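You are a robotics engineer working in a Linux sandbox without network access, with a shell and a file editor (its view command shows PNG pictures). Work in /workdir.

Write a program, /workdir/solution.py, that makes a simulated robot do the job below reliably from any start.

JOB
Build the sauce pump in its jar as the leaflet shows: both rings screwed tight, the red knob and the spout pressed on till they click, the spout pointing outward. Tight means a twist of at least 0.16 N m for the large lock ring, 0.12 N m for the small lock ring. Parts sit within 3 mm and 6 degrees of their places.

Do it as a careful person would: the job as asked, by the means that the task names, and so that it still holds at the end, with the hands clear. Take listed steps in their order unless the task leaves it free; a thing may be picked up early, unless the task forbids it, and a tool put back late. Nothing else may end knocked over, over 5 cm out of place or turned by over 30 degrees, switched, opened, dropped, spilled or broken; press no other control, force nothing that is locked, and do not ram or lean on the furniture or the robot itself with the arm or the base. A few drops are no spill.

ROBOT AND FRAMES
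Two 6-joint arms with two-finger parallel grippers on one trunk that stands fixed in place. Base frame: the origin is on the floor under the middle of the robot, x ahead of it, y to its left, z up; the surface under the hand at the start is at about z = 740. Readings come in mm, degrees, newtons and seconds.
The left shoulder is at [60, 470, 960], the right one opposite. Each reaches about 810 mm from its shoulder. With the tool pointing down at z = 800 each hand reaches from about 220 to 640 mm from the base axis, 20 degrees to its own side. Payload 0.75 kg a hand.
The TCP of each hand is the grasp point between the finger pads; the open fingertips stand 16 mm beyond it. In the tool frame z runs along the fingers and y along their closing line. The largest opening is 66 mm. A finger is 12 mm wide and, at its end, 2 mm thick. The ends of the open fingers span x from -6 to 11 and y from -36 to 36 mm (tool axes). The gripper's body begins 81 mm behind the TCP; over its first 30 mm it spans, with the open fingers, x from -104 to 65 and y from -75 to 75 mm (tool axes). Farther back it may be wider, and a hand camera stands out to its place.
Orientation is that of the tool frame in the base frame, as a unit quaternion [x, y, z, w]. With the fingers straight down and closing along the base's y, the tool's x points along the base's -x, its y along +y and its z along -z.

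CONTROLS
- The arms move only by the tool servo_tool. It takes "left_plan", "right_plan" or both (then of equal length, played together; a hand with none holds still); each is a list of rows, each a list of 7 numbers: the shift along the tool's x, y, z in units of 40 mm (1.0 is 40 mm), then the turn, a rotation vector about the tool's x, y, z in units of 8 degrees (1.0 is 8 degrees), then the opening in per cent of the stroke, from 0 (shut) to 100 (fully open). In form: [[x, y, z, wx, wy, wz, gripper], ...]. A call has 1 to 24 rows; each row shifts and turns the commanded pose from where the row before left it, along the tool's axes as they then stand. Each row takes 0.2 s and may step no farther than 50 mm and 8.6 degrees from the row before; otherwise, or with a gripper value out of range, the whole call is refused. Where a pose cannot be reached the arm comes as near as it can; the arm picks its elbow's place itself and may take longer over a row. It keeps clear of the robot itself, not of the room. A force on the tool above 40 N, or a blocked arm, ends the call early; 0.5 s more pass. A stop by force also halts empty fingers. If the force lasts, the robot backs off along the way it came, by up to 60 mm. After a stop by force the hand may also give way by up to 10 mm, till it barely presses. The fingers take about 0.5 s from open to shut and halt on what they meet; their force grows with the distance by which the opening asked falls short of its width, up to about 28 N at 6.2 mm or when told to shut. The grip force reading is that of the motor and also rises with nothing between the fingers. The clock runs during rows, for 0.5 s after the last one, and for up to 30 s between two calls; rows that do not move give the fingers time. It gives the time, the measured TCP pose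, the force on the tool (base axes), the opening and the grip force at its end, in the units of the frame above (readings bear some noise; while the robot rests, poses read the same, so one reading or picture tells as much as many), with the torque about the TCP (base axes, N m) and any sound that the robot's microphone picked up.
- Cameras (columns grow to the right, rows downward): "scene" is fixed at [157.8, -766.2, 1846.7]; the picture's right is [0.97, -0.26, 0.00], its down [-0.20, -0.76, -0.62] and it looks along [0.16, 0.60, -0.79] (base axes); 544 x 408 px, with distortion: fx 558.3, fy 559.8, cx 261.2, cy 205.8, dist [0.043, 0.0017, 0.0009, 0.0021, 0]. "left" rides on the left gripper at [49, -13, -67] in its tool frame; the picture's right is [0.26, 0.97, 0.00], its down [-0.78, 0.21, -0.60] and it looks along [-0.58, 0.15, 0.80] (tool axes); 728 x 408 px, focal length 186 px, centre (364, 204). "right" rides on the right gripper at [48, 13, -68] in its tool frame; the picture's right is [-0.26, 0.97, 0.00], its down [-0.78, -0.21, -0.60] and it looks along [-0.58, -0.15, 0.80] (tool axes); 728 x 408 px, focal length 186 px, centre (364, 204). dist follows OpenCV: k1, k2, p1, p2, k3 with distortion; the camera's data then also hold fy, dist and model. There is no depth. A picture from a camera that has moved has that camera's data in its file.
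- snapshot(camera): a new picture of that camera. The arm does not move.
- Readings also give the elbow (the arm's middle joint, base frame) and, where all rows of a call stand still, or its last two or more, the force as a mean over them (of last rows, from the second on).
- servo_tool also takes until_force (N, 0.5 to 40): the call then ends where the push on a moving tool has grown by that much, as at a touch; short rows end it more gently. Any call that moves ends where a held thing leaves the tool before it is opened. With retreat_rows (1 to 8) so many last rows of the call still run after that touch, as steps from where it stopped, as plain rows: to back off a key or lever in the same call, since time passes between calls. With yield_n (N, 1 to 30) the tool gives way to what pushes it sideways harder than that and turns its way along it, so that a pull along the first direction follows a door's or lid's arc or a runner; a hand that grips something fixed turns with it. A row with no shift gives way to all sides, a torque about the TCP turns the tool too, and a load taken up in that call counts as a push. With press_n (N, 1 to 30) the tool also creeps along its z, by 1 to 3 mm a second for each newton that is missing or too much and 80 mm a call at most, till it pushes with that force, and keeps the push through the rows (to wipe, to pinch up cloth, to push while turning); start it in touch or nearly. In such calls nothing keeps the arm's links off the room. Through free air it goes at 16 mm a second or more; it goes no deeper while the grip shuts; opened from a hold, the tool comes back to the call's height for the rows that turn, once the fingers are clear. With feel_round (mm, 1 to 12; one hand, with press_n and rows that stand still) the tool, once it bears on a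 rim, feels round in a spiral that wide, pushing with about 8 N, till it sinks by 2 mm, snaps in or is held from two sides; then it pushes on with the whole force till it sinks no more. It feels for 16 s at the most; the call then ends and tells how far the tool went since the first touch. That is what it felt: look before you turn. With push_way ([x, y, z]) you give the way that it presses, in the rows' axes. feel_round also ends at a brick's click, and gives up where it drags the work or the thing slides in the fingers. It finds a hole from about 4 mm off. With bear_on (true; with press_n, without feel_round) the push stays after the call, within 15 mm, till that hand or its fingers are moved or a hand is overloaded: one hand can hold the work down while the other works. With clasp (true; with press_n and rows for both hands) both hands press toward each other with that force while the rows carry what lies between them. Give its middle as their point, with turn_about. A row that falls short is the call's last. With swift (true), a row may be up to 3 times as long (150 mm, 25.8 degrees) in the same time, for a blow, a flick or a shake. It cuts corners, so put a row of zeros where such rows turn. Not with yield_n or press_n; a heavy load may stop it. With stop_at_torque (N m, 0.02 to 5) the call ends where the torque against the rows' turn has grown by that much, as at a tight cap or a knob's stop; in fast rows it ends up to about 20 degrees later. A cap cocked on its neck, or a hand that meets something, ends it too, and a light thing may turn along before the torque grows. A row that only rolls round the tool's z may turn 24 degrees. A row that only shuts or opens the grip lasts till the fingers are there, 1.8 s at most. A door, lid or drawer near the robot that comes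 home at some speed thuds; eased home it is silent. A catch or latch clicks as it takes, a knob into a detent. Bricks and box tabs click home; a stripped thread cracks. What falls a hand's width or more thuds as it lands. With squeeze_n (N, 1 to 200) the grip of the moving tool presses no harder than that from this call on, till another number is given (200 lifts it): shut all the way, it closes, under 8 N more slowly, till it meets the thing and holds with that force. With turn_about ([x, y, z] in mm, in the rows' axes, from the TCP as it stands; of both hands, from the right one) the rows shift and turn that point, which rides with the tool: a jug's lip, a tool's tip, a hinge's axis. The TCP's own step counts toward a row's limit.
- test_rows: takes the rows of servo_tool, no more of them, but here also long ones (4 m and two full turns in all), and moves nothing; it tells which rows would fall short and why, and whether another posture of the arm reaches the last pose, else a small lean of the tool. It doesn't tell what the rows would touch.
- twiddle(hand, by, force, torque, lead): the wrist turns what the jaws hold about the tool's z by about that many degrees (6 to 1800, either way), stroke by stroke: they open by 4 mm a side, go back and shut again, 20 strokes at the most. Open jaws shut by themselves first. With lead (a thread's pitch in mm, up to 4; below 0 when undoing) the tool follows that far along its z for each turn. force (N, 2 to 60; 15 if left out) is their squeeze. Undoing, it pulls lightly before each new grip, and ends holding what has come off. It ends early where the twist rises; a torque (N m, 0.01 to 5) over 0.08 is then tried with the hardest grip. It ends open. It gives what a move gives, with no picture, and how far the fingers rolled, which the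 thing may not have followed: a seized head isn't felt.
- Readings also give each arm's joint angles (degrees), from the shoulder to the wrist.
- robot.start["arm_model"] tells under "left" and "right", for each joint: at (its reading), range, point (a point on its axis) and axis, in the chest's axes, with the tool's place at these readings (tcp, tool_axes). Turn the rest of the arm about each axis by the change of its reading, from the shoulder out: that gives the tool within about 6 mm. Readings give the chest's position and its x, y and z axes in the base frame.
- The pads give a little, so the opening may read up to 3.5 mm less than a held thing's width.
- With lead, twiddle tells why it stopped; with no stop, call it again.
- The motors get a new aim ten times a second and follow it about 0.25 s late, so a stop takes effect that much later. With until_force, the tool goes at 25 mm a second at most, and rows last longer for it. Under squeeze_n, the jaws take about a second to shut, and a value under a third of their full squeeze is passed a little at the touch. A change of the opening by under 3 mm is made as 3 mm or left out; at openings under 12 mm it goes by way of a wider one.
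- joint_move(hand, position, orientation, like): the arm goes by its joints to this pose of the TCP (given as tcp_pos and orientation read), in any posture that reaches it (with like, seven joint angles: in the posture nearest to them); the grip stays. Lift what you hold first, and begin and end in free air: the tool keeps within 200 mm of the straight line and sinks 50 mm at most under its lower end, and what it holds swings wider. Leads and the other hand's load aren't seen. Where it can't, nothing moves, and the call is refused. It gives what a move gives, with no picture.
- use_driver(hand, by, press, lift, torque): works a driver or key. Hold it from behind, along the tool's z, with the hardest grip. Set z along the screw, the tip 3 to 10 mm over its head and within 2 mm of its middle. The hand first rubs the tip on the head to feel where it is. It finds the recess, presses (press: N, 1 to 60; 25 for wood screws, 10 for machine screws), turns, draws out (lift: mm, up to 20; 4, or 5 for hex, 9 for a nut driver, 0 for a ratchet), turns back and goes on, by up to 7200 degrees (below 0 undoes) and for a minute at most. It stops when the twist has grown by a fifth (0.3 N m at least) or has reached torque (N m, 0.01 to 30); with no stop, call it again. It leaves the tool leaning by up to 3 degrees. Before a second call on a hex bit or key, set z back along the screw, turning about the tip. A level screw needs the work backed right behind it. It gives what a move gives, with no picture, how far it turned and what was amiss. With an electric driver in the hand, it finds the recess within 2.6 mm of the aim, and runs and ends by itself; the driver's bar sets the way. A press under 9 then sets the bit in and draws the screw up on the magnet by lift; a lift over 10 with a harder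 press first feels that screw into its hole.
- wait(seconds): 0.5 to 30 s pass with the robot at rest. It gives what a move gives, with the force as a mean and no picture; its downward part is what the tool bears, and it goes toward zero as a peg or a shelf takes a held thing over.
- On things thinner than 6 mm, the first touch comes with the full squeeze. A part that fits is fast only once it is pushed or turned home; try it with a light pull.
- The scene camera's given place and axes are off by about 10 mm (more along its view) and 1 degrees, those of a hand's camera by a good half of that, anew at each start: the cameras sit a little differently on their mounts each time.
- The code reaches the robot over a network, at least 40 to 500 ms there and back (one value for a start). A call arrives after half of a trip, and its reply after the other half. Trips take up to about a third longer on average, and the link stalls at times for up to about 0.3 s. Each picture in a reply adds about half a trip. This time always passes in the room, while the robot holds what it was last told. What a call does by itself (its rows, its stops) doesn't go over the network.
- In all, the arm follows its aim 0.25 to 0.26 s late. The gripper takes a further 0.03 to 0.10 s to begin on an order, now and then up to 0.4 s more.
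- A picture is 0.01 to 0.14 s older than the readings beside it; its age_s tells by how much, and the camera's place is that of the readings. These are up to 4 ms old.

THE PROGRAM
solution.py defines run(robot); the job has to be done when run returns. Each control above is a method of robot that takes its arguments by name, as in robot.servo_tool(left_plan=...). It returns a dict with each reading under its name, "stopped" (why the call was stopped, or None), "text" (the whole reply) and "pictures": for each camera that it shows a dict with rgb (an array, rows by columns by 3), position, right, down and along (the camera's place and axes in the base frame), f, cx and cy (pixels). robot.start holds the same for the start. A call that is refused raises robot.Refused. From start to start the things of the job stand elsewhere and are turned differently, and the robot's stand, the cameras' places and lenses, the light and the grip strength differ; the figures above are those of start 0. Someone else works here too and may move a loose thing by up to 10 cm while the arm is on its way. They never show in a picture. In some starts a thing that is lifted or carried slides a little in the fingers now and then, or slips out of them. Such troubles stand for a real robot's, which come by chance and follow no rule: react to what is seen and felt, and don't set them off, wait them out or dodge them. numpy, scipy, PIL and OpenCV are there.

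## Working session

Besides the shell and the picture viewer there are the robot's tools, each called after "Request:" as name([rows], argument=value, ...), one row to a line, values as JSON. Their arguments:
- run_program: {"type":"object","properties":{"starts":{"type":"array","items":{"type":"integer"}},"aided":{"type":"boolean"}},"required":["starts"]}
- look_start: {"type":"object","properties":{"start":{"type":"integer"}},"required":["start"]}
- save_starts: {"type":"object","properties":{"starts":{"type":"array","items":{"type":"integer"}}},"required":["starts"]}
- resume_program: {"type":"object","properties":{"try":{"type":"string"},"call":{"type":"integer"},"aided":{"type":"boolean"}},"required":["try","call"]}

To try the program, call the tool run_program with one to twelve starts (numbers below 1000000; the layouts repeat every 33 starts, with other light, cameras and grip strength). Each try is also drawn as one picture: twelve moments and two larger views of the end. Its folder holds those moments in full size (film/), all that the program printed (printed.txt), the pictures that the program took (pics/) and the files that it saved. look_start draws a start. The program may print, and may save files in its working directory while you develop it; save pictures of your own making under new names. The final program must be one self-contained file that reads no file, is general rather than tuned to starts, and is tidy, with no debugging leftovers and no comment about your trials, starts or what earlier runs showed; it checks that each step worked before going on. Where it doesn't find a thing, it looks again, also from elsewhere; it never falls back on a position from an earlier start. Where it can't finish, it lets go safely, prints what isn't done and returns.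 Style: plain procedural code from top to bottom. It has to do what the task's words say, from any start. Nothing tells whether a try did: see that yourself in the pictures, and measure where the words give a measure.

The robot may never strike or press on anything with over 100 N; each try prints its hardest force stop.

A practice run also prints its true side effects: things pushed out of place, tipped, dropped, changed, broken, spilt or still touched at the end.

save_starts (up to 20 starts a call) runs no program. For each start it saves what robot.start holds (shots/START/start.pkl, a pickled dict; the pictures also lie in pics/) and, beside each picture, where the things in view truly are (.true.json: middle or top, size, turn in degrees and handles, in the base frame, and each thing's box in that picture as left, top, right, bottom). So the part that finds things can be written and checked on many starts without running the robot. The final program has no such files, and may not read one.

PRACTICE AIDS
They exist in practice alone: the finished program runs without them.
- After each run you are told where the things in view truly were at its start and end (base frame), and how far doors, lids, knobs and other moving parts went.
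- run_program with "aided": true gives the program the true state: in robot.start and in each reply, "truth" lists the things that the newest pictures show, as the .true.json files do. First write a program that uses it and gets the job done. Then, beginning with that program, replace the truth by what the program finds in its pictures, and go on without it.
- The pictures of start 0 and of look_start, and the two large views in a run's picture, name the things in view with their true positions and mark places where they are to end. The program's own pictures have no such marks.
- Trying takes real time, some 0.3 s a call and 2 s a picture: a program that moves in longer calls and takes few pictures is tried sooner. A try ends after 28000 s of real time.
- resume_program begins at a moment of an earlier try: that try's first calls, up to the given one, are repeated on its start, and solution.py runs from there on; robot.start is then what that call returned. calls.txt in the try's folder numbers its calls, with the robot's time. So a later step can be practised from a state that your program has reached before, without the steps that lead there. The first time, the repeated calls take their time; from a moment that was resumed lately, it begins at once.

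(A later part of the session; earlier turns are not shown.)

```bash
cd /workdir && cat src/b_cam.py src/c_calib.py
```

```text
# ---------------------------------------------------------------- pictures

def place_view(view):
    view["tool"] = true_pose(view["hand"], view["joints"])
    view["pose"] = view["tool"] @ arms[view["hand"]]["mount"]
    return view


def pixel_rays(view, pixels):
    flat = (np.asarray(pixels, float) - view["centre"]) / view["f"]
    return unit(np.concatenate([flat, np.ones_like(flat[..., :1])], -1))


def project(view, points):
    local = (points - view["pose"][:3, 3]) @ view["pose"][:3, :3]
    return local[..., :2] / np.maximum(local[..., 2:], 1e-3) * view["f"] + view["centre"]


def sample(image, pixels):
    pixels = pixels.astype(np.float32)
    return cv2.remap(image, pixels[..., 0], pixels[..., 1], cv2.INTER_LINEAR, borderMode=cv2.BORDER_REPLICATE)


def tones(view):
    """The picture as log brightness, green over red and green over blue."""
    if "tones" not in view:
        red, green, blue = np.log(cv2.GaussianBlur(view["rgb"].astype(np.float32), (0, 0), 0.6) + 25).transpose(2, 0, 1)
        view["tones"] = np.dstack([0.3 * red + 0.5 * green + 0.2 * blue, green - red, green - blue])
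    return view["tones"]


@cache
def finger_solids(width):
    solids = []
    for side in (1, -1):
        rings = [np.array([[x, side * (width / 2 + y), z] for x, y in
                           ((back, inner), (front, inner), (front, outer), (back, outer))])
                 for z, back, front, inner, outer in FINGER]
        solids += [solid(low, high) for low, high in zip(rings[1:], rings)]
    return solids


def finger_mask(view):
    """1 where the picture shows something else than the fingers."""
    if "clear" not in view:
        mask = np.ones(view["rgb"].shape[:2], np.uint8)
        for piece in finger_solids(view["width"]):
            corners = project(view, apply(view["tool"], np.vstack(piece["rings"])))
            cv2.fillConvexPoly(mask, cv2.convexHull(np.clip(corners, -9000, 9000).round().astype(np.int32)), 0)
        view["clear"] = cv2.erode(mask, np.ones((7, 7)))
    return view["clear"]


# ---------------------------------------------------------------- fitting shapes to edges

def hidden(points, eye, solids, margin):
    """Which points have one of the convex solids, grown by the margin, between them and the eye."""
    result = np.zeros(len(points), bool)
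    for piece in solids:
        normals, offsets = piece["planes"][:, :3], piece["planes"][:, 3] - margin
        here, there = points @ normals.T + offsets, normals @ eye + offsets
        share = here / np.where(here == there, 1e-9, here - there)
        result |= np.where(here > there, share, 0).max(1).clip(0) < np.where(here <= there, share, 1).min(1).clip(None, 1)
    return result


def along(line, spacing):
    """Evenly spaced points of a polyline, with its direction at each."""
    lengths = np.r_[0, np.cumsum(np.linalg.norm(np.diff(line, axis=0), axis=1))]
    count = int(np.clip(lengths[-1] / spacing, 2, 70))
    places = (np.arange(count) + 0.5) / count * lengths[-1]
    before, after = (np.array([np.interp(places + step, lengths, axis) for axis in line.T]).T for step in (-0.5, 0.5))
    return np.hstack([(before + after) / 2, unit(after - before)])


def visible_edges(shape, pose, view, names):
    """Points and directions of the shape's edges that the view can show, in the shape's frame."""
    eye = apply(inverse(pose), view["pose"][:3, 3])
    spacing = max(1.5, 3 * np.linalg.norm(eye - shape["middle"]) / view["f"])
    lines = list(shape["lines"])
    for piece in shape["sides"]:
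        low, high = piece["rings"]
        facing = piece["planes"][:-2] @ np.r_[eye, 1] > 0
        lines += [np.array([low[k], high[k]]) for k in np.flatnonzero(facing != np.roll(facing, 1))]
    if "mirror" in shape:
        axis = unit(unit(eye - shape["middle"]) + pose[2, :3])
        lines.append(shape["middle"] + shape["mirror"] * (0.6 * axis + Rotation.align_vectors(axis, UP)[0].apply(circle(0.8, 0))))
    edges = np.vstack([along(line, spacing) for line in lines])
    if "mirror" not in shape:
        edges = edges[~hidden(edges[:, :3], eye, shape["solids"], -0.25)]
    for name, (place, solids) in {"fingers": (view["tool"], finger_solids(view["width"])), **view["things"]}.items():
        if name not in names:
            local = inverse(place)
            edges = edges[~hidden(apply(local @ pose, edges[:, :3]), apply(local, view["pose"][:3, 3]), solids, 0.7)]
    pixels = project(view, apply(pose, edges[:, :3]))
    return edges[((pixels > 3) & (pixels < np.array(view["rgb"].shape[1::-1]) - 4)).all(1)]


def edge_profiles(shape, pose, view, names, reach, frame):
    """For each edge point: how its picture moves with the pose, and the contrast across the edge."""
    edges = visible_edges(shape, pose, view, names)
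    points = edges[:, :3]
    pixels = project(view, apply(pose, points))
    way = unit(project(view, apply(pose, points + 0.1 * edges[:, 3:])) - pixels)
    across = way[:, ::-1] * [1, -1]
    slopes = [((project(view, apply(pose @ nudge(frame, step), points)) - pixels) * across).sum(1) / 1e-4
              for step in np.eye(6) * 1e-4]
    steps = np.arange(-2 * reach - 1, 2 * reach + 2) / 2
    if len(points) == 0:
        return np.zeros((0, 6)), np.zeros((0, len(steps) - 2))
    places = pixels[:, None] + across[:, None] * steps[:, None]
    values = sum(sample(tones(view), places + shift * way[:, None]) for shift in (-1, 0, 1)) / 3
    return np.array(slopes).T, np.linalg.norm((values[:, 2:] - values[:, :-2]) * shape["channels"], axis=2)


def fit_edges(shape, poses, views, spread, names, search=20, frame=np.eye(4)):
    """Moves the shape of the named things, posed for each view, onto the edges in the pictures.

    spread is how far it may be off, along and about the frame's axes. Returns the
    correction, the share of edge points that were found, and their number.
    """
    spread, moved = np.asarray(spread, float) + 1e-6, np.zeros(6)
    random = np.random.default_rng(0)
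    for stage, reach in enumerate((search, 5, 4) if search else (5, 4)):
        found = [edge_profiles(shape, pose @ nudge(frame, moved), view, names, reach, frame)
                 for pose, view in zip(poses, views)]
        slopes, contrast = np.vstack([f[0] for f in found]) * spread, np.vstack([f[1] for f in found])
        if len(slopes) < 8:
            return np.eye(4), 0.0, 0
        strength = contrast ** 2 / (contrast ** 2 + 0.07 ** 2)
        rows, offsets, guess = np.arange(len(slopes)), np.arange(-2 * reach, 2 * reach + 1) / 2, np.zeros(6)
        if search and stage == 0:
            some = rows[:: 1 + len(rows) // 400]
            crowd = np.zeros((1, 6))
            for width, blur in ((1, reach / 4), (0.4, reach / 6), (0.15, reach / 12), (0.05, 1)):
                smooth = ndimage.gaussian_filter1d(strength, blur) - ndimage.gaussian_filter1d(strength, 4 * blur + 4)
                smooth[:, [0, -1]] = 0
                crowd = np.vstack([crowd, np.resize(crowd, (900, 6)) + width * random.normal(size=(900, 6))])
                columns = np.clip(2 * (crowd @ slopes[some].T + reach) + 0.5, 0, 4 * reach).astype(int)
                crowd = crowd[np.argsort(0.002 * (crowd ** 2).sum(1) - smooth[some, columns].mean(1))[:20]]
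            guess = crowd[0]
        for scale in (1.5, 1.0, 0.7, 0.7):
            weighted = np.sqrt(contrast) * np.exp(-0.5 * ((offsets - (slopes @ guess)[:, None]) / (1.5 * scale)) ** 2)
            weighted[:, 1:-1] *= (contrast[:, 1:-1] >= contrast[:, 2:]) & (contrast[:, 1:-1] > contrast[:, :-2])
            best = weighted[:, 1:-1].argmax(1) + 1
            before, peak, after = (contrast[rows, best + k] for k in (-1, 0, 1))
            target = offsets[best] + np.clip(0.25 * (after - before) / np.maximum(2 * peak - before - after, 1e-6), -0.3, 0.3)
            support = strength[rows, best] / (1 + ((target - slopes @ guess) / scale) ** 2) ** 2
            weights = support * 0.5
            guess = np.linalg.solve(slopes.T @ (slopes * weights[:, None]) + np.eye(6), slopes.T @ (weights * target) - moved / spread)
        moved += guess * spread
    return nudge(frame, moved), support.mean(), len(support)


# ---------------------------------------------------------------- calibration

def find_mount(hand, views):
    """Finds where the camera sits on the hand from the outline of the fingers."""
    line = np.array(FINGER_EDGES) + [0, views[0]["width"] / 2, 0]
    lines = [piece * [1, side, 1] for side in (1, -1) for piece in (line[:2], line[1:3], line[3:])]
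    shape = {**make_shape(finger_solids(views[0]["width"]), lines, []), "solids": []}
    tries = [(start, *fit_edges(shape, [view["tool"] @ start for view in views], views, [4, 4, 4] + [0.007] * 3, ["fingers"], 40))
             for start in map(make_pose, [np.zeros(3), *(6 * np.eye(3)), *(-6 * np.eye(3))])]
    start, correction, share, _ = max(tries, key=lambda found: found[2])
    arms[hand]["mount"] = inverse(start @ correction) @ arms[hand]["mount"]
    return share


def find_features(view, pitch):
    """SIFT features of the picture as a camera would see it that looks ahead and down by the pitch."""
    size, focal = 900, 290.0
    axes = (turn(1, np.radians(90 + pitch)) @ turn(2, -np.pi / 2)).T @ view["pose"][:3, :3]
    flat = (np.dstack(np.meshgrid(np.arange(size), np.arange(size))) - size / 2) / focal
    rays = np.dstack([flat, np.ones((size, size))]) @ axes
    pixels = (rays[..., :2] / np.maximum(rays[..., 2:], 1e-3) * view["f"] + view["centre"]).astype(np.float32)
    grey = cv2.remap(cv2.cvtColor(view["rgb"], cv2.COLOR_RGB2GRAY), pixels, None, cv2.INTER_CUBIC)
    mask = cv2.erode(cv2.remap(finger_mask(view), pixels, None, cv2.INTER_NEAREST), np.ones((11, 11)))
    sift = cv2.SIFT_create(900, contrastThreshold=0.025)
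    points = {point.pt: cv2.KeyPoint(*point.pt, point.size, 0, point.response, point.octave) for point in sift.detect(grey, mask)}
    points, words = sift.compute(grey, [point for point in points.values() if point.size > 2.2])
    if words is None:
        return np.zeros((0, 3)), np.zeros((0, 128), np.float32)
    flat = (np.array([point.pt for point in points]) - 0.25 - size / 2) / focal
    return unit(np.column_stack([flat, np.ones(len(flat))]) @ axes), np.sqrt(words / words.sum(1, keepdims=True).clip(1))


def plane_miss(first, second, baseline):
    """How far two rays are from meeting, as an angle."""
    across_first, across_second = np.cross(baseline, first), np.cross(baseline, second)
    size = np.sqrt((across_first ** 2).sum(-1) + (across_second ** 2).sum(-1))
    return (across_first * second).sum(-1) / np.maximum(size, 1e-9)


def match_features(views, features):
    pairs = []
    for i in range(len(views)):
        for j in range(i):
            (rays_i, words_i), (rays_j, words_j) = features[i], features[j]
            pose_i, pose_j = views[i]["pose"], views[j]["pose"]
            if min(len(rays_i), len(rays_j)) < 10 or not 30 < np.linalg.norm(pose_i[:3, 3] - pose_j[:3, 3]) < 450:
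                continue
            likeness = words_i @ words_j.T
            rows, best = np.arange(len(rays_i)), likeness.argmax(1)
            top, mutual = likeness[rows, best], likeness.argmax(0)[best] == rows
            likeness[rows, best] = 0
            miss = plane_miss(rays_i @ pose_i[:3, :3].T, rays_j[best] @ pose_j[:3, :3].T, pose_j[:3, 3] - pose_i[:3, 3])
            good = np.flatnonzero(mutual & (1 - top < 0.5 * (1 - likeness.max(1))) & (top > 0.92) & (abs(miss) < 0.2))
            pairs += [(i, j, *rays_i[k], *rays_j[best[k]]) for k in good[:: 1 + len(good) // 80]]
    return np.array(pairs).reshape(-1, 8)


def calibrate(views):
    """Finds the joint offsets with which the rays of matched features meet; returns how many do."""
    for hand in HANDS:
        find_mount(hand, [place_view(view) for view in views if view["hand"] == hand][:6])
    mounts = [arms[hand]["mount"] for hand in HANDS]
    pairs = np.vstack([match_features(views, [find_features(place_view(view), pitch) for view in views]) for pitch in (30, 90)])
    first, second = pairs[:, 0].astype(int), pairs[:, 1].astype(int)

    def misses(values):
        for hand, mount, own in zip(HANDS, mounts, values.reshape(2, -1)):
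            arms[hand].update(offsets=own[:6], mount=mount @ small_pose(own[6:12]), base=own[12:])
        poses = np.array([place_view(view)["pose"] for view in views])
        return plane_miss(np.einsum("nij,nj->ni", poses[first, :3, :3], pairs[:, 2:5]),
                          np.einsum("nij,nj->ni", poses[second, :3, :3], pairs[:, 5:8]),
                          poses[second, :3, 3] - poses[first, :3, 3])

    spread = np.tile(np.r_[np.radians([1, 0.2, 0.2, 2.5, 2.5, 2.5]), [0.3] * 3, np.radians([0.15] * 3), [1.5] * 3], 2)
    values, _ = robust_fit(misses, np.zeros(30), spread / 8, np.r_[np.geomspace(0.06, 0.002, 14), [0.002] * 4])
    state["calibration"] = values, misses(values)
    return (abs(misses(values)) < 0.003).sum()
```

```bash
cd /workdir && cat src/d_move.py src/e_plan.py
```

```text
# ---------------------------------------------------------------- moving

# Friction holds each joint back by about this much, whichever way it turns.
PLAY = np.radians([0.1, 0.68, 0.34, 0.14, 0.15, 0.14])
# The joints sag by this much more for each 100 mm that the wrist is farther out.
SAG = np.radians([0, -0.3, 0.26, 0, -0.15, 0])
STIFFNESS = np.array([72e3, 255e3, 280e3, 48e3, 75e3, 20e3])


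def start_arms(robot):
    state["robot"] = robot
    for hand in HANDS:
        pose = read_pose(robot.start, hand)
        mount = inverse(pose) @ camera_pose(robot.start["pictures"][hand])
        shoulder = np.add(robot.start["arm_model"][hand]["point"][1], robot.start["chest position"])
        arms[hand].update({"shoulder": shoulder, "base": np.zeros(3), "offsets": np.zeros(6), "mount": mount,
                           "given mount": mount, "command": pose, "opening": STROKE, "way": np.zeros(6),
                           "lag": np.radians([0, -0.4, 0, 0, 0, 0]), "load": None, "grip": None})
    take_readings(robot.start)
    state["view"] = view_of("left", robot.start["pictures"]["left"])


def take_readings(reply):
    for hand in HANDS:
        arm = arms[hand]
        arm["joints"] = joints_for(hand, read_pose(reply, hand))
        arm["width"] = reply[hand + "_grip_width"]
        arm["force"] = np.array(reply[hand + "_wrist_force"])
        if arm["load"]:
            places[arm["load"]] = true_pose(hand) @ arm["grip"]
    state["reply"] = reply
    return reply


def forget_command(hand):
    """After a stop, or a call that steers by itself, the command lies at the measured pose."""
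    arms[hand]["command"] = forward(hand, arms[hand]["joints"])


def rows_through(hand, poses):
    rows, last = [], arms[hand]["command"]
    for pose in poses:
        step = inverse(last) @ pose
        spin = Rotation.from_matrix(step[:3, :3]).as_rotvec()
        widest = 23 if abs(step[:3, 3]).max() < 1e-6 and abs(spin[:2]).max() < 1e-6 else 8.3
        count = int(max(np.linalg.norm(step[:3, 3]) / 48, np.degrees(np.linalg.norm(spin)) / widest)) + 1
        for k in range(count):
            shift = Rotation.from_rotvec(-spin * k / count).apply(step[:3, 3] / count)
            rows.append([*(shift / 40).round(8).tolist(), *(np.degrees(spin) / 8 / count).round(8).tolist(),
                         float(100 * arms[hand]["opening"] / STROKE)])
        last = pose
    return rows


def send(commands, **options):
    """Plays commanded poses, {hand: [pose, ...]}; returns why the robot stopped, or None."""
    rows = {hand: rows_through(hand, poses) for hand, poses in commands.items()}
    length = max(map(len, rows.values()))
    for own in rows.values():
        own += [[0.0] * 6 + own[-1][6:]] * (length - len(own))
    for first in range(0, length, 24):
        plans = {hand + "_plan": own[first:first + 24] for hand, own in rows.items()}
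        reply = take_readings(state["robot"].servo_tool(**plans, **options))
        if reply["stopped"] or "out of reach" in reply["text"]:
            for hand in commands:
                forget_command(hand)
            return reply["stopped"] or "out of reach"
    for hand, poses in commands.items():
        arms[hand]["command"] = poses[-1]
    return None


def joints_along(hand, start, goal, stride):
    """Joint readings on the straight way from one true pose to another; the wrist rolls within its range."""
    first, last = readings_for(hand, start), readings_for(hand, goal)
    swing = np.degrees(np.arccos(np.clip(start[:3, 2] @ goal[:3, 2], -1, 1)))
    twist = np.degrees(abs(wrap(last[0] - first[0]) - last[5] + first[5]))
    count = int(max(np.linalg.norm(goal[:3, 3] - start[:3, 3]) / stride, np.hypot(swing, twist) / 7.5)) + 1
    path = []
    for share in np.arange(1, count + 1) / count:
        blend = start + share * (goal - start)
        joints = readings_for(hand, make_pose(blend[:3, 3], np.outer(unit(blend[:3, 2]), UP)))
        joints[5] = first[5] + share * (last[5] - first[5])
        path.append(joints)
    return path


def commands_along(hand, goals, stride, push):
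    """Commanded poses that lead each joint by its sag, its friction and its share of a push straight down."""
    arm, commands = arms[hand], []
    before, start = arm["joints"], true_pose(hand)
    for goal in goals:
        for joints in joints_along(hand, start, goal, stride):
            moving = abs(joints - before) > np.radians([0.03, 0.04, 0.05, 0.1, 0.1, 0.2])
            arm["way"] = np.where(moving, np.sign(joints - before), arm["way"])
            before = np.where(moving, joints, before)
            heights = [apply(forward(hand, joints + step), PAD)[2] for step in [np.zeros(6), *(1e-4 * np.eye(6))]]
            strain = push * (heights[0] - np.array(heights[1:])) / 1e-4 / STIFFNESS
            arm["way"] = np.where(abs(strain) > PLAY / 2, np.sign(strain), arm["way"])
            out = UPPER_ARM * np.sin(joints[1] + ELBOW_OFFSET) + FOREARM * np.sin(joints[1] + joints[2])
            led = joints + arm["lag"] + SAG * (out - 450) / 100 + arm["way"] * PLAY + strain
            led[2] = max(led[2], ELBOW_OFFSET + 0.12)
            commands.append(forward(hand, led))
        start = goal
    return commands


def move_both(goals, stride=40.0, free=True, push=0.0, **options):
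    """Moves the hands through true poses, {hand: [pose, ...]}; in free air it learns how they sag."""
    commands = {hand: commands_along(hand, poses, stride, push) for hand, poses in goals.items()}
    stopped = send({hand: poses + poses[-1:] for hand, poses in commands.items()}, **options)
    if free and not push and not stopped:
        for hand, poses in goals.items():
            miss = readings_for(hand, poses[-1]) - arms[hand]["joints"]
            arms[hand]["lag"] = np.clip(arms[hand]["lag"] + 0.7 * miss, -0.035, 0.035)
    return stopped


def move(hand, *goals, **options):
    return move_both({hand: goals}, **options)


def aim_at(hand, goal, tip):
    """The goal or, where the tool already stands almost so, its present pose moved to bring the tip there."""
    pose = true_pose(hand)
    if Rotation.from_matrix(pose[:3, :3].T @ goal[:3, :3]).magnitude() > np.radians(0.8):
        return goal
    return shifted(pose, apply(goal, tip) - apply(pose, tip))


def settle(hand, goal, tip=PAD, within=0.7, heights=()):
    """Comes down by way of the heights over the goal, till a point of the tool rests where the goal has it."""
    for height in (*heights, 0):
        move(hand, aim_at(hand, shifted(goal, height * UP), tip), stride=12)
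        log('      step', height, apply(true_pose(hand), tip) - apply(goal, tip) - height * UP)  #dev
    for _ in range(4):
        miss = apply(goal, tip) - apply(true_pose(hand), tip)
        if np.hypot(*miss[:2]) < within and abs(miss[2]) < 1.6 or move(hand, aim_at(hand, goal, tip), stride=12):
            break
        log('      settle', apply(true_pose(hand), tip) - apply(goal, tip))  #dev


def set_opening(hand, opening, rows=1, **options):
    arms[hand]["opening"] = float(np.clip(opening, 0, STROKE))
    send({hand: [arms[hand]["command"]] * rows}, **options)
    return arms[hand]["width"]


def roll(hand, angle, step, **options):
    """Rolls the hand about its own axis, by so many degrees a row."""
    angles = np.linspace(0, np.radians(angle), int(np.ceil(abs(angle) / step)) + 1)[1:]
    return send({hand: [arms[hand]["command"] @ upright(0, 0, 0, part) for part in angles]}, **options)


def view_of(hand, picture):
    rotation = camera_pose(picture)[:3, :3] @ arms[hand]["given mount"][:3, :3].T
    joints = joints_for(hand, make_pose(state["reply"][hand + "_tcp_pos"], rotation))
    return place_view({"hand": hand, "rgb": np.asarray(picture["rgb"]), "f": picture["f"], "joints": joints,
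                       "centre": np.array([picture["cx"], picture["cy"]]) - 0.5, "width": arms[hand]["width"],
                       "things": {name: (pose, SHAPES[name]["solids"]) for name, pose in places.items()}})


def look(hand):
    return view_of(hand, state["robot"].snapshot(camera=hand)["pictures"][hand])


# Hand poses of a look round: x, y to the hand's own side, height, heading toward the middle, lean, roll.
FIRST_SURVEY = [(300, 110, 230, 0, 0, 0), (380, 110, 210, 10, 35, 0), (450, 150, 200, 70, 10, 0), (450, 230, 200, -10, 20, 0),
                (440, 330, 230, 50, 30, 0), (490, 440, 200, 10, 25, 0), (330, 430, 210, -20, 10, 0),
                (290, 290, 220, 20, 30, 0), (380, 220, 240, -60, 10, 0)]
SECOND_SURVEY = [(330, 120, 195, 40, 10, 100), (510, 90, 200, 40, 35, 120), (550, 250, 200, 25, 25, 120),
                 (540, 400, 200, 10, 15, 120), (380, 400, 195, 0, 0, 100), (300, 260, 195, 20, 0, 60)]


def survey(stations):
    """Both hands pass the stations on their own sides, half a round apart, and take pictures."""
    views = []
    for k in range(len(stations)):
        goals = {}
        for hand, side, ahead in (("left", 1, len(stations) // 2), ("right", -1, 0)):
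            x, y, height, heading, lean, spin = stations[(k + ahead) % len(stations)]
            goals[hand] = [make_pose([x, side * y, state["table"] + height], pointing(-side * heading, lean, side * spin))]
        move_both(goals)
        views += [look(hand) for hand in HANDS]
    return views
# ---------------------------------------------------------------- keeping clear

@cache
def skin(name):
    """Points all over a part."""
    points = []
    for piece in SHAPES[name]["bulk"]:
        low, high = piece["rings"]
        rings = [low + share * (high - low) for share in np.linspace(0, 1, int(np.linalg.norm(high - low, axis=1).max() / 14) + 2)]
        rings += [high.mean(0) + share * (high - high.mean(0)) for share in (0.25, 0.6)]
        points += [along(np.vstack([ring, ring[:1]]), 5)[:, :3] for ring in rings]
    return np.vstack(points)


def obstacles(*without):
    held = [arms[hand]["load"] for hand in HANDS]
    return np.vstack([state["clutter"], *(apply(pose, skin(name)) for name, pose in places.items()
                                          if name not in without and name not in held)])


def gap(points, solids):
    """About how far the nearest of the points is from the convex solids."""
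    corners = np.vstack([ring for piece in solids for ring in piece["rings"]])
    points = points[((points > corners.min(0) - 40) & (points < corners.max(0) + 40)).all(1)]
    return min((piece["planes"][:, :3] @ points.T + piece["planes"][:, 3:]).max(0).min(initial=40) for piece in solids)


def room(hand, pose, width, points):
    """The gap between the points and the hand at this pose; bulky parts count as 8 mm nearer."""
    local = apply(inverse(pose), points)
    floor = apply(pose, np.vstack([piece["rings"][1] for piece in PALM]))[:, 2].min() - state["table"]
    wrist, elbow = pose[:3, 3] - HAND * pose[:3, 2], elbow_of(hand, joints_for(hand, pose))
    high = points[points[:, 2] > min(wrist[2], elbow[2]) - 90] - wrist
    share = np.clip(high @ (elbow - wrist) / FOREARM ** 2, 0, 1)
    forearm = np.linalg.norm(high - share[:, None] * (elbow - wrist), axis=1).min(initial=100) - 45
    return min(gap(local, finger_solids(round(width))), min(gap(local, PALM), floor, forearm) - 8)


def pose_cost(hand, pose, rise, width, points):
    """How awkward it is to come down to this pose from above; endless where it cannot be done."""
    margin = min(reach_margin(hand, shifted(pose, height * UP)) for height in (0, rise))
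    if margin < 2:
        return np.inf
    free = min(room(hand, shifted(pose, height * UP), width, points) for height in (0, 30))
    return np.inf if free < 1.5 else 20 / (margin + 2) + 20 / (free + 1) + (readings_for(hand, pose)[5] / 2.5) ** 2


def raised(hand, pose, height):
    """The pose lifted to the height, drawn in and straightened as far as the arm needs it."""
    pose = shifted(pose, max(height - pose[2, 3], 0) * UP)
    inward = unit((arms[hand]["shoulder"] - pose[:3, 3]) * [1, 1, 0])
    lean = Rotation.align_vectors(-UP, pose[:3, 2])[0].as_rotvec()
    for pull in range(0, 300, 15):
        for share in (0, 0.35, 0.7, 1):
            trial = make_pose(pose[:3, 3] + pull * inward, Rotation.from_rotvec(share * lean).as_matrix() @ pose[:3, :3])
            if reach_margin(hand, trial) > 2:
                return trial
    return pose


def route_room(hand, poses, points):
    """The least gap of the hand and its load on the way through the poses; near both ends less will do."""
    arm = arms[hand]
    path = [true_pose(hand, joints) for start, goal in zip(poses, poses[1:]) for joints in joints_along(hand, start, goal, 25)]
    least = 40
    for pose in path:
        free = room(hand, pose, arm["width"], points)
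        if arm["load"]:
            load, shape = pose @ arm["grip"], SHAPES[arm["load"]]
            free = min(free, gap(apply(inverse(load), points), shape["bulk"]), apply(load, shape["corners"])[:, 2].min() - state["table"])
        from_end = min(np.linalg.norm(pose[:3, 3] - end[:3, 3]) for end in (poses[0], poses[-1]))
        least = min(least, free + max(0, 22 - from_end / 3), 40 if reach_margin(hand, pose) > -1 else -20)
    return least


def home_pose(hand):
    return make_pose([300, arms[hand]["shoulder"][1] * 0.85, state["table"] + 260], pointing(0))


def route(hand, goal):
    """The lowest way to the goal that passes well over everything."""
    start, points = true_pose(hand), obstacles()
    low = min(start[2, 3], goal[2, 3])
    ways = [[raised(hand, start, low + rise), raised(hand, goal, low + rise)] for rise in (0, 40, 80, 130, 180, 240, 300)]
    ways = [[]] + ways + [[first, raised(hand, home_pose(hand), first[2, 3]), last] for first, last in ways]
    best = (-np.inf, [])
    for way in ways:
        best = max(best, (route_room(hand, [start, *way, goal], points), way), key=lambda found: found[0])
        if best[0] > 20:
            break
    if best[0] < 2:
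        raise RuntimeError("no clear way for the %s hand" % hand)
    return [pose for pose in best[1] if min(abs(pose - end).max() for end in (start, goal)) > 0.01] + [goal]


def go(hand, goal):
    stopped = move(hand, *route(hand, goal), stride=25.0 if arms[hand]["load"] else 40.0)
    if stopped and stopped != "out of reach":
        raise RuntimeError("the %s hand was stopped: %s" % (hand, stopped))


def make_way(hand):
    """Takes the other hand to its own side."""
    other = HANDS[hand == "left"]
    if abs(true_pose(other)[1, 3]) < 330:
        go(other, home_pose(other))


# ---------------------------------------------------------------- choosing grasps

# Where each part is taken, how wide it is there, and the headings of the hand that suit it.
ANY = range(0, 360, 15)
GRIPS = {
    "jar": [((0, side * 43.5, 92), 3, (0, 180)) for side in (1, -1)] + [((side * 68.5, 0, 92), 3, (90, 270)) for side in (1, -1)],
    "body": [((LARGE_TUBE, 0, 118), 36, ANY)], "large ball": [((0, 0, 9), 19, ANY)], "small ball": [((0, 0, 7.5), 14, ANY)],
    "spring": [((0, 0, 32), 27, ANY)], "rod": [((0, 0, 88), 10, ANY)], "lid": [((x, 0, 17.5), 50, (0, 180)) for x in (0, -15, 15)],
    "bush": [((0, 0, 18.5), 17, ANY)], "large ring": [((0, 0, 15), 47, ANY)], "small ring": [((0, 0, 9), 33, ANY)],
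    "first collar": [((0, 0, 7.5), 24, ANY)], "second collar": [((0, 0, 7.5), 24, ANY)],
    "spout": [((0, 0, 25), 23, (90, 270))], "knob": [((0, 0, 9.5), 40, ANY)],
}
ROUND = [name for name in SHAPES if name not in ("jar", "body", "lid", "spout")]
HOVER = 22.0


def grasps(name, leans):
    for point, width, headings in GRIPS[name]:
        for heading in headings:
            for lean in leans:
                rotation = pointing(heading, lean)
                yield make_pose(point - rotation @ PAD, rotation), width


def turns_of(pose, step=15):
    return [pose @ upright(0, 0, 0, angle) for angle in np.radians(range(0, 360, step))]


def hover_rise(name, place, grasp):
    """How far over the grasp the fingertips are clear of the part."""
    return apply(place, SHAPES[name]["corners"])[:, 2].max() - apply(place @ grasp, PAD)[2] + HOVER + 6


def plan(name, place, goals, rise, leans=(0, 15, 30, 45, -15, -30), hands=HANDS):
    """The least awkward way to take a part from its place to one of the goals, or None."""
    around = obstacles(name)
    scenes = np.vstack([around, apply(place, skin(name))]), around
    known, best = {}, {"cost": np.inf}

    def cost(hand, pose, height, width, scene):
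        key = hand, scene, (pose.round(2) + 0.0).tobytes()
        if key not in known:
            known[key] = pose_cost(hand, pose, height, width, scenes[scene]) + (np.arccos(np.clip(-pose[2, 2], -1, 1)) / 0.55) ** 2
        return known[key]

    for hand in hands:
        for grasp, width in grasps(name, leans):
            taking = cost(hand, place @ grasp, hover_rise(name, place, grasp), min(width + 14, STROKE), 0)
            for goal in goals if taking < best["cost"] and abs((place @ grasp)[2, 1]) < 0.3 else []:
                total = taking + cost(hand, goal @ grasp, rise + HOVER, width + 8, 1)
                if total < best["cost"]:
                    best = {"cost": total, "hand": hand, "grasp": grasp, "width": width, "goal": goal}
    return best if "hand" in best else None
```

```bash
cd /workdir && cat src/f_find.py src/g_hand.py dev/t26.py dev/offl.py dev/build.sh dev/par.sh
```

```text
# ---------------------------------------------------------------- finding things

MAT, RED, YELLOW, BLUE, DARK, METAL = np.eye(6, dtype=np.float32)
BENCH = (200, 780), (-520, 620)
CELL = 2.0


def ramp(values, zero, one):
    return np.clip((values - zero) / (one - zero), 0, 1)


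def colours(view):
    """For each pixel, how much it looks like mat, red, yellow, blue, black and bare metal."""
    if "colours" not in view:
        tone = tones(view)
        green = (tone[..., 1] > 0.06) & (tone[..., 2] > 0.06) & (finger_mask(view) > 0) & (tone[..., 0] > 4.2)
        state["mat tone"] = np.median(tone[green], 0) if green.sum() > 2000 else state["mat tone"]
        bright, over_red, over_blue = (tone - state["mat tone"]).transpose(2, 0, 1)
        red = ramp(over_red, -0.5, -0.7) * ramp(over_blue + 0.5 * over_red, 0.05, -0.15)
        yellow = ramp(over_blue, 0.12, 0.3) * ramp(over_red, -0.1, -0.25) * (1 - red)
        blue = ramp(over_blue, -0.3, -0.45)
        plain = (1 - red) * (1 - yellow) * (1 - blue) * ramp(over_red, -0.5, -0.4)
        grey = np.maximum(ramp(over_red, -0.07, -0.16), ramp(bright, 0.25, 0.45))
        dark = plain * ramp(bright, -0.25, -0.5) * np.maximum(grey, ramp(bright, -0.6, -0.9))
        metal = plain * grey * ramp(bright, -0.25, 0)
        mat = plain * (1 - grey) * ramp(bright, -0.9, -0.6)
        view["colours"] = (255 * np.dstack([mat, red, yellow, blue, dark, metal])).astype(np.uint8)
    return view["colours"]


def colours_at(view, points):
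    """What the view shows at a grid of points, and how much that counts."""
    pixels, rays = project(view, points), view["pose"][:3, 3] - points
    seen = cv2.remap(finger_mask(view), pixels.astype(np.float32), None, cv2.INTER_NEAREST)
    weight = seen * (300 * rays[..., 2].clip(0) / (rays ** 2).sum(-1)) ** 4
    return sample(colours(view), pixels) / np.float32(255), weight.astype(np.float32).clip(0, 2)


def make_scan(views, xs, ys):
    grid = np.dstack(np.meshgrid(np.arange(*xs, CELL), np.arange(*ys, CELL), [state["table"]], indexing="ij"))
    return {"views": views, "grid": grid, "layers": {}}


def layer(scan, height):
    """The mean colours that the views show on a level plane; no colour where none sees it."""
    height = 3 * round(height / 3)
    if height not in scan["layers"]:
        total, weights = 0, 1e-3
        for view in scan["views"]:
            found, weight = colours_at(view, scan["grid"] + height * UP)
            total, weights = total + found * weight[..., None], weights + weight
        scan["layers"][height] = total / weights[..., None]
    return scan["layers"][height]


def beside(line, distance):
    points = along(np.array(line, float), 5)
    return np.vstack([points[:, :3] + side * distance * np.cross(points[:, 3:], [0, 1, 0]) for side in (1, -1)])


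# How each part looks: groups of points on and round it, each with the colours expected there.
SIGNS = {
    "jar": [(outline(76, 51, 17, 10), DARK), (outline(86, 61, 22, 3), 1 - DARK), (outline(55, 30, 25, 12), DARK + METAL)],
    "lid": [(outline(67, 42, 12, 9), DARK), (outline(77, 52, 16, 6), 1 - DARK), (outline(53, 21, 10, 22), DARK)],
    "body": [(circle(16.4, TUBE_TOP, LARGE_TUBE), METAL), (circle(9, TUBE_TOP, LARGE_TUBE), DARK),
             (circle(10.2, TUBE_TOP, SMALL_TUBE), METAL), (circle(4, TUBE_TOP, SMALL_TUBE), DARK), (outline(48, 17, 11, 14), METAL)],
    "knob": [(circle(17, 17), RED), (circle(6, 21), RED), (circle(26, 14), 1 - RED)],
    "rod": [(circle(11, 10), RED), (circle(19, 7), 1 - RED), (circle(1.5, 115), 0.3 + 0.7 * METAL)],
    "bush": [(circle(13, 10), BLUE), (circle(24, 8), 1 - BLUE)],
    "first collar": [(circle(9, 10), YELLOW), (circle(17, 8), 1 - YELLOW)],
    "second collar": [(circle(9, 10), YELLOW), (circle(17, 8), 1 - YELLOW)],
    "spout": [(beside(SPOUT_BEND[:4], 1), METAL), (beside(SPOUT_BEND[3:], 1), METAL), (beside(SPOUT_BEND, 13), 1 - METAL),
              (beside([(0, 0, 19), (0, 0, 28)], 5), 1 - MAT - 0.7 * METAL), (beside([(0, 0, 2), (0, 0, 12)], 2), METAL)],
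    "large ring": [(circle(14, 28), METAL), (circle(20, 28), METAL), (circle(4, 28), DARK + MAT), (circle(29, 28), 1 - METAL)],
    "small ring": [(circle(14.5, 15), METAL), (circle(7, 15), DARK + MAT), (circle(21, 15), 1 - METAL)],
    "spring": [(circle(12, 44), METAL), (circle(9, 30), METAL), (circle(9, 12), METAL), (circle(21, 44), 1 - METAL),
               (circle(24, 6), 1 - METAL)],
    "large ball": [(circle(2, 15), METAL), (circle(6, 14), METAL), (circle(14, 14), 1 - METAL)],
    "small ball": [(circle(2.5, 11), METAL), (circle(9.5, 11), 1 - METAL), (circle(14, 11), 1 - METAL)],
}


def rests(name):
    """The ways in which a part may lie on the bench, about the bench's origin."""
    if name == "spout":
        lying = [make_pose([0, 0, 16], turn(0, np.radians(tilt))) for tilt in (101, -101)]
        return [upright(0, 0, 0, yaw) @ pose for pose in lying for yaw in np.radians(range(0, 360, 6))]
    yaws = {"jar": range(0, 180, 4), "lid": range(0, 180, 4), "body": range(0, 360, 4)}.get(name, [0])
    return [upright(0, 0, 0, yaw) for yaw in np.radians(yaws)]


def likeness(scan, name, rest):
    """How well the part's signs match at each cell of the scan."""
    score = 1
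    for points, colour in SIGNS[name]:
        points = apply(rest, points)
        cells = np.round(points[:, :2] / CELL).astype(int)
        reach = abs(cells).max()
        kernel = np.zeros((2 * reach + 1, 2 * reach + 1), np.float32)
        np.add.at(kernel, tuple((cells + reach).T), 1 / len(cells))
        key = round(points[:, 2].mean()), colour.tobytes()
        if key not in scan:
            found = layer(scan, key[0])
            scan[key] = found @ colour + max(colour[0], 0.2) * (1 - found.sum(2)).clip(0)
        score = score * cv2.filter2D(scan[key], -1, kernel, borderType=cv2.BORDER_CONSTANT).clip(0)
    return score ** (2 / len(SIGNS[name]))


def candidates(scan, name, count):
    """The best distinct places for a part by its colours, as (score, pose)."""
    poses, best, which = rests(name), 0, 0
    for k, rest in enumerate(poses):
        score = likeness(scan, name, rest)
        best, which = np.maximum(best, score), np.where(score > best, k, which)
    found = []
    for _ in range(count):
        cell = np.unravel_index(best.argmax(), best.shape)
        found.append((best[cell], shifted(poses[which[cell]], scan["grid"][cell])))
        best = best * (np.linalg.norm(scan["grid"] - scan["grid"][cell], axis=2) > 20)
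    return found


def best_views(views, point, count):
    return sorted(views, key=lambda view: -colours_at(view, point[None, None])[1].item())[:count]
# ---------------------------------------------------------------- handling

def refit(name, views, spread, search=14):
    """Corrects the place of a part from pictures; returns the share of its edges that were found."""
    before = places[name]
    correction, share, count = fit_edges(SHAPES[name], [before] * len(views), views, spread, [name], search)
    places[name] = before @ correction
    log('   refit', name, ps(places[name]), 'moved', correction[:3, 3], 'share %.2f n %d' % (share, count))  #dev
    return share


def refit_load(hand, views, search=10):
    """Corrects how the load sits between the fingers."""
    arm = arms[hand]
    correction, share, count = fit_edges(SHAPES[arm["load"]], [view["tool"] @ arm["grip"] for view in views], views,
                                         [2, 0.7, 1.5, 0.015, 0.04, 0.02], [arm["load"]], search,
                                         inverse(arm["grip"]) @ make_pose(PAD))
    frame = inverse(arm["grip"]) @ make_pose(PAD); c = inverse(frame) @ correction @ frame  #dev
    log('   in hand', arm["load"], c[:3, 3], np.degrees(Rotation.from_matrix(c[:3, :3]).as_rotvec()), 'share %.2f n %d' % (share, count))  #dev
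    arm["grip"] = arm["grip"] @ correction
    places[arm["load"]] = true_pose(hand) @ arm["grip"]
    return share


def resting_spread(name, shift):
    return [shift, shift, 1.0, 0, 0, 0 if name in ROUND else shift / 150]


def pick(name, way):
    hand, grasp, arm = way["hand"], way["grasp"], arms[way["hand"]]
    TAG[0] = 'pick ' + name; log('PICK', name, hand, 'cost %.1f' % way["cost"], ps(places[name] @ grasp))  #dev
    make_way(hand)
    lift = hover_rise(name, places[name], grasp) * UP
    arm["opening"] = STROKE
    go(hand, shifted(places[name] @ grasp, lift))
    if refit(name, [look(hand)], resting_spread(name, 5)) < 0.2:
        take_readings(state['robot'].wait(seconds=3)); look(hand); retruth(name); go(hand, shifted(places[name] @ grasp, lift)); refit(name, [look(hand)], resting_spread(name, 5))  #dev
    arm["opening"] = min(way["width"] + 14, STROKE)
    settle(hand, places[name] @ grasp, within=1.2, heights=(lift[2] - 12, lift[2] - 20, 5))
    log('   at grasp, miss', apply(true_pose(hand), PAD) - apply(places[name] @ grasp, PAD))  #dev
    width = set_opening(hand, 0)
    log('   width', width, state["reply"][hand + "_finger_force"])  #dev
    grip = inverse(true_pose(hand)) @ places[name]
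    arm.update(load=name, grip=shifted(grip, [0, -apply(grip @ grasp, PAD)[1], 0]))
    move(hand, shifted(true_pose(hand), 30 * UP), stride=12)
    refit_load(hand, [look(hand)])
    say_truth(name); log('      mine', ps(places[name]), 'width', arm["width"])  #dev


def viewpoint(hand, pose, target):
    """A pose near the given one from which the camera sees the target past the load."""
    arm, found = arms[hand], []
    side = unit(pose[:3, 1] * [1, 1, 0])
    points = obstacles()
    for ahead, aside in ((20, 0), (35, 0), (15, 45), (15, -45), (0, 90), (0, -90)):
        tool = shifted(pose, ahead * np.cross(side, UP) + aside * side + 6 * UP)
        if reach_margin(hand, tool) > 1 and room(hand, tool, arm["width"], points) > 5:
            things = {name: (tool @ arm["grip"] if name == arm["load"] else place, SHAPES[name]["solids"]) for name, place in places.items()}
            view = {**state["view"], "tool": tool, "pose": tool @ arm["mount"], "width": arm["width"], "things": things}
            found.append((len(visible_edges(SHAPES[target], places[target], view, [target])) / (1 + abs(aside) / 70 + ahead / 200), tool))
    return max(found, key=lambda item: item[0])[1] if found else pose


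def tool_for(hand, pose):
    return pose @ inverse(arms[hand]["grip"])


def let_go(hand, width):
    arm = arms[hand]
    name, arm["load"] = arm["load"], None
    set_opening(hand, width + 9, rows=2)
    top = max(apply(places[name], SHAPES[name]["corners"])[:, 2].max(), true_pose(hand)[2, 3])
    move(hand, shifted(true_pose(hand), (top + 36 - true_pose(hand)[2, 3]) * UP), stride=15)


from offl import *
cv2.setNumThreads(1)
def tpos(n,t):
    c=np.array(t['centre'][:2]); return c
for s in map(int,sys.argv[1:]):
    V,T=sv(s); t0=time.time(); scan=make_scan(V,*BENCH); out=[]
    for n in SIGNS:
        if n=='second collar': continue
        C=candidates(scan,n,4); tr=[T[m]['centre'][:2] for m in T if m==n or 'collar' in n and 'collar' in m]
        good=[];bad=[]
        for sc,P in C:
            c=apply(P,(31,0,33) if n=='spout' else (0,0,0))[:2]
            (good if min(np.linalg.norm(c-x) for x in tr)<18 else bad).append((sc,c))
        near=lambda c: min(T,key=lambda m:np.linalg.norm(c-T[m]['centre'][:2]))
        g=min([x[0] for x in good[:len(tr)]]) if len(good)>=len(tr) else 0; b=bad[0][0] if bad else 0
        out.append('%s %.2f/%.2f'%(n[0]+n.split()[-1][:4],g,b)+('!!(%s %s)'%(near(bad[0][1]),bad[0][1].round()) if b>.85*g else ''))
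    print(s,'%.0fs'%(time.time()-t0),' '.join(out),flush=True)
import sys, time; sys.path.insert(0,'/workdir/dev')
from rec import *
import glob
for _f in sorted(glob.glob('/workdir/src/[a-y]_*.py')): exec(compile(open(_f).read(),_f,'exec'),globals())
np.set_printoptions(precision=2, suppress=True, linewidth=200)
def old_views(R, usecam=False):
    out=[]; last=None
    for h in HANDS:
        arms[h].update(shoulder=np.array([60.,470 if h=='left' else -470,960]),offsets=np.zeros(6),base=np.zeros(3))
        arms[h]['given mount']=arms[h]['mount']=inverse(read_pose(R[0],h))@camera_pose(R[0]['pictures'][h])
        ms=[inverse(read_pose(R[i-1],h))@camera_pose(r['pictures'][h]) for i,r in enumerate(R) if i and h in r['pictures'] and 'clock' in R[i-1]]
        arms[h]['given mount']=arms[h]['mount']=make_pose(np.median([m[:3,3] for m in ms],0),Rotation.from_matrix([m[:3,:3] for m in ms]).mean().as_matrix())
    for r in R:
        if 'clock' in r: last=r
        for h,p in r['pictures'].items():
            if h=='scene': continue
            T=camera_pose(p)@inverse(arms[h]['given mount'])
            if not usecam: T[:3,3]=last[h+'_tcp_pos']
            out.append(place_view(dict(hand=h,rgb=p['rgb'],f=p['f'],centre=np.array([p['cx']-.5,p['cy']-.5]),joints=joints_for(h,T),tag=r['tag'],things={},truth=r.get('truth'),width=last[h+'_grip_width'])))
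    return out
def check_marks(V,truth):
    E=[]
    for t in truth:
        if t['name'] not in ('portion collar','plunger knob','guide bush'): continue
        c=np.array(t['centre']); c[2]=np.mean(t['foot_top_z']); A=np.zeros((3,3));b=np.zeros(3);n=0
        for v in V:
            im=v['rgb'].astype(float); r,g,bl=im[...,0],im[...,1],im[...,2]
            m={'portion collar':(r>g*1.02)&(g>bl*1.9)&(g>r*.6)&(r>60),'plunger knob':(r>1.7*g)&(r>50),'guide bush':(bl>g*1.15)&(bl>1.5*r)&(bl>30)}[t['name']]
            u=project(v,c); k,lab,st,ce=cv2.connectedComponentsWithStats(m.astype(np.uint8))
            if k<2 or not(30<u[0]<700 and 20<u[1]<150): continue
            i=1+np.argmin(np.linalg.norm(ce[1:]-u,axis=1))
            if np.linalg.norm(ce[i]-u)>5 or st[i,4]<40: continue
            d=v['pose'][:3,:3]@pixel_rays(v,st[i,:2]+st[i,2:4]/2-.5); P=np.eye(3)-np.outer(d,d); A+=P;b+=P@v['pose'][:3,3];n+=1
        if n>3: E.append(np.linalg.solve(A,b)-c)
    return np.array(E)
REF={26:{'left':[.87,.02,.01,1.33,3.34,-1.44,-.93,-2.27,2.32,-.18,.11,-.33],'right':[1.54,.08,-.05,-.42,-3.52,2.48,-6.59,-.15,-.88,.57,-.65,.63]},
     0:{'left':[.03,-.15,-.11,-1.16,-.83,-1.74,-4.57,7.63,1.66,.55,-.26,-.4],'right':[.86,-.05,-.01,-3.36,.47,.47,-.06,-2.62,-3.93,.21,-.11,0]}}
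def use_ref(s,V):
    for h in HANDS:
        v=np.array(REF[s][h],float); v[:6]=np.radians(v[:6]); v[9:]=np.radians(v[9:])
        arms[h]['offsets']=v[:6]; arms[h]['mount']=arms[h]['given mount']@small_pose(v[6:])
    for v in V: place_view(v)
def crop(v,c,r,n=400,gamma=0.7):
    u=project(v,np.array(c,float)); d=np.linalg.norm(np.array(c)-v['pose'][:3,3]); R=r*v['f']/((np.array(c)-v['pose'][:3,3])@v['pose'][:3,2]); k=n/2/R
    M=np.array([[k,0,n/2-k*u[0]],[0,k,n/2-k*u[1]]])
    im=cv2.warpAffine(v['rgb'],M,(n,n),flags=cv2.INTER_CUBIC)
    return (255*(im/255.)**gamma).astype(np.uint8),M
def reset_cal():
    for h in HANDS: arms[h].update(offsets=np.zeros(6),base=np.zeros(3),mount=arms[h]['given mount'])
def show_cal():
    for h in HANDS:
        m=inverse(arms[h]['given mount'])@arms[h]['mount']
        print(' ',h[0],np.degrees(arms[h]['offsets']),m[:3,3],np.degrees(Rotation.from_matrix(m[:3,:3]).as_rotvec()))
class _Rob: pass
def new_views(R, cal=None):
    rob=_Rob(); rob.start=R[0]; start_arms(rob); out=[]
    if cal:
        for h in HANDS: arms[h].update(cal[h])
    for r in R:
        if 'clock' in r: take_readings(r)
        for h,p in r['pictures'].items():
            if h!='scene': out.append({**view_of(h,p),'tag':r['tag'],'truth':r.get('truth'),'n':r['n']})
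    return out
import pickle
NAMES = {'pump jar': 'jar', 'pump body': 'body', 'large valve ball': 'large ball', 'small valve ball': 'small ball', 'pump spring': 'spring',
         'piston rod': 'rod', 'pump lid': 'lid', 'guide bush': 'bush', 'portion collar': 'first collar', 'portion collar 2': 'second collar',
         'large lock ring': 'large ring', 'small lock ring': 'small ring', 'plunger knob': 'knob', 'pump spout': 'spout'}
def log(*a): pass
def ps(pose): return '%s yaw %.1f tilt %.1f' % (pose[:3, 3], np.degrees(yaw_of(pose)), tilt_of(pose))
def sv(s):
    V,T,A=pickle.load(open(f'/workdir/tmp/sv_{s}.pkl','rb')); places.clear(); built.clear()
    for h in HANDS: arms[h].update(A[h])
    state['view']=V[0]
    return V,{NAMES.get(k,k):t for k,t in T.items()}
#!/bin/sh
cd /workdir; cat src/[a-y]_*.py dev/wrap.py dev/aid.py dev/ins.py "$1" > solution.py; python3 -m py_compile solution.py
#!/bin/sh
# par.sh script starts... : runs on two cores
export OMP_NUM_THREADS=1 OPENBLAS_NUM_THREADS=1
s=$1; shift; cd /workdir; echo "$@" | tr ' ' '\n' | xargs -P2 -n1 python3 $s 2>&1 | sort -n -s -k1,1
```

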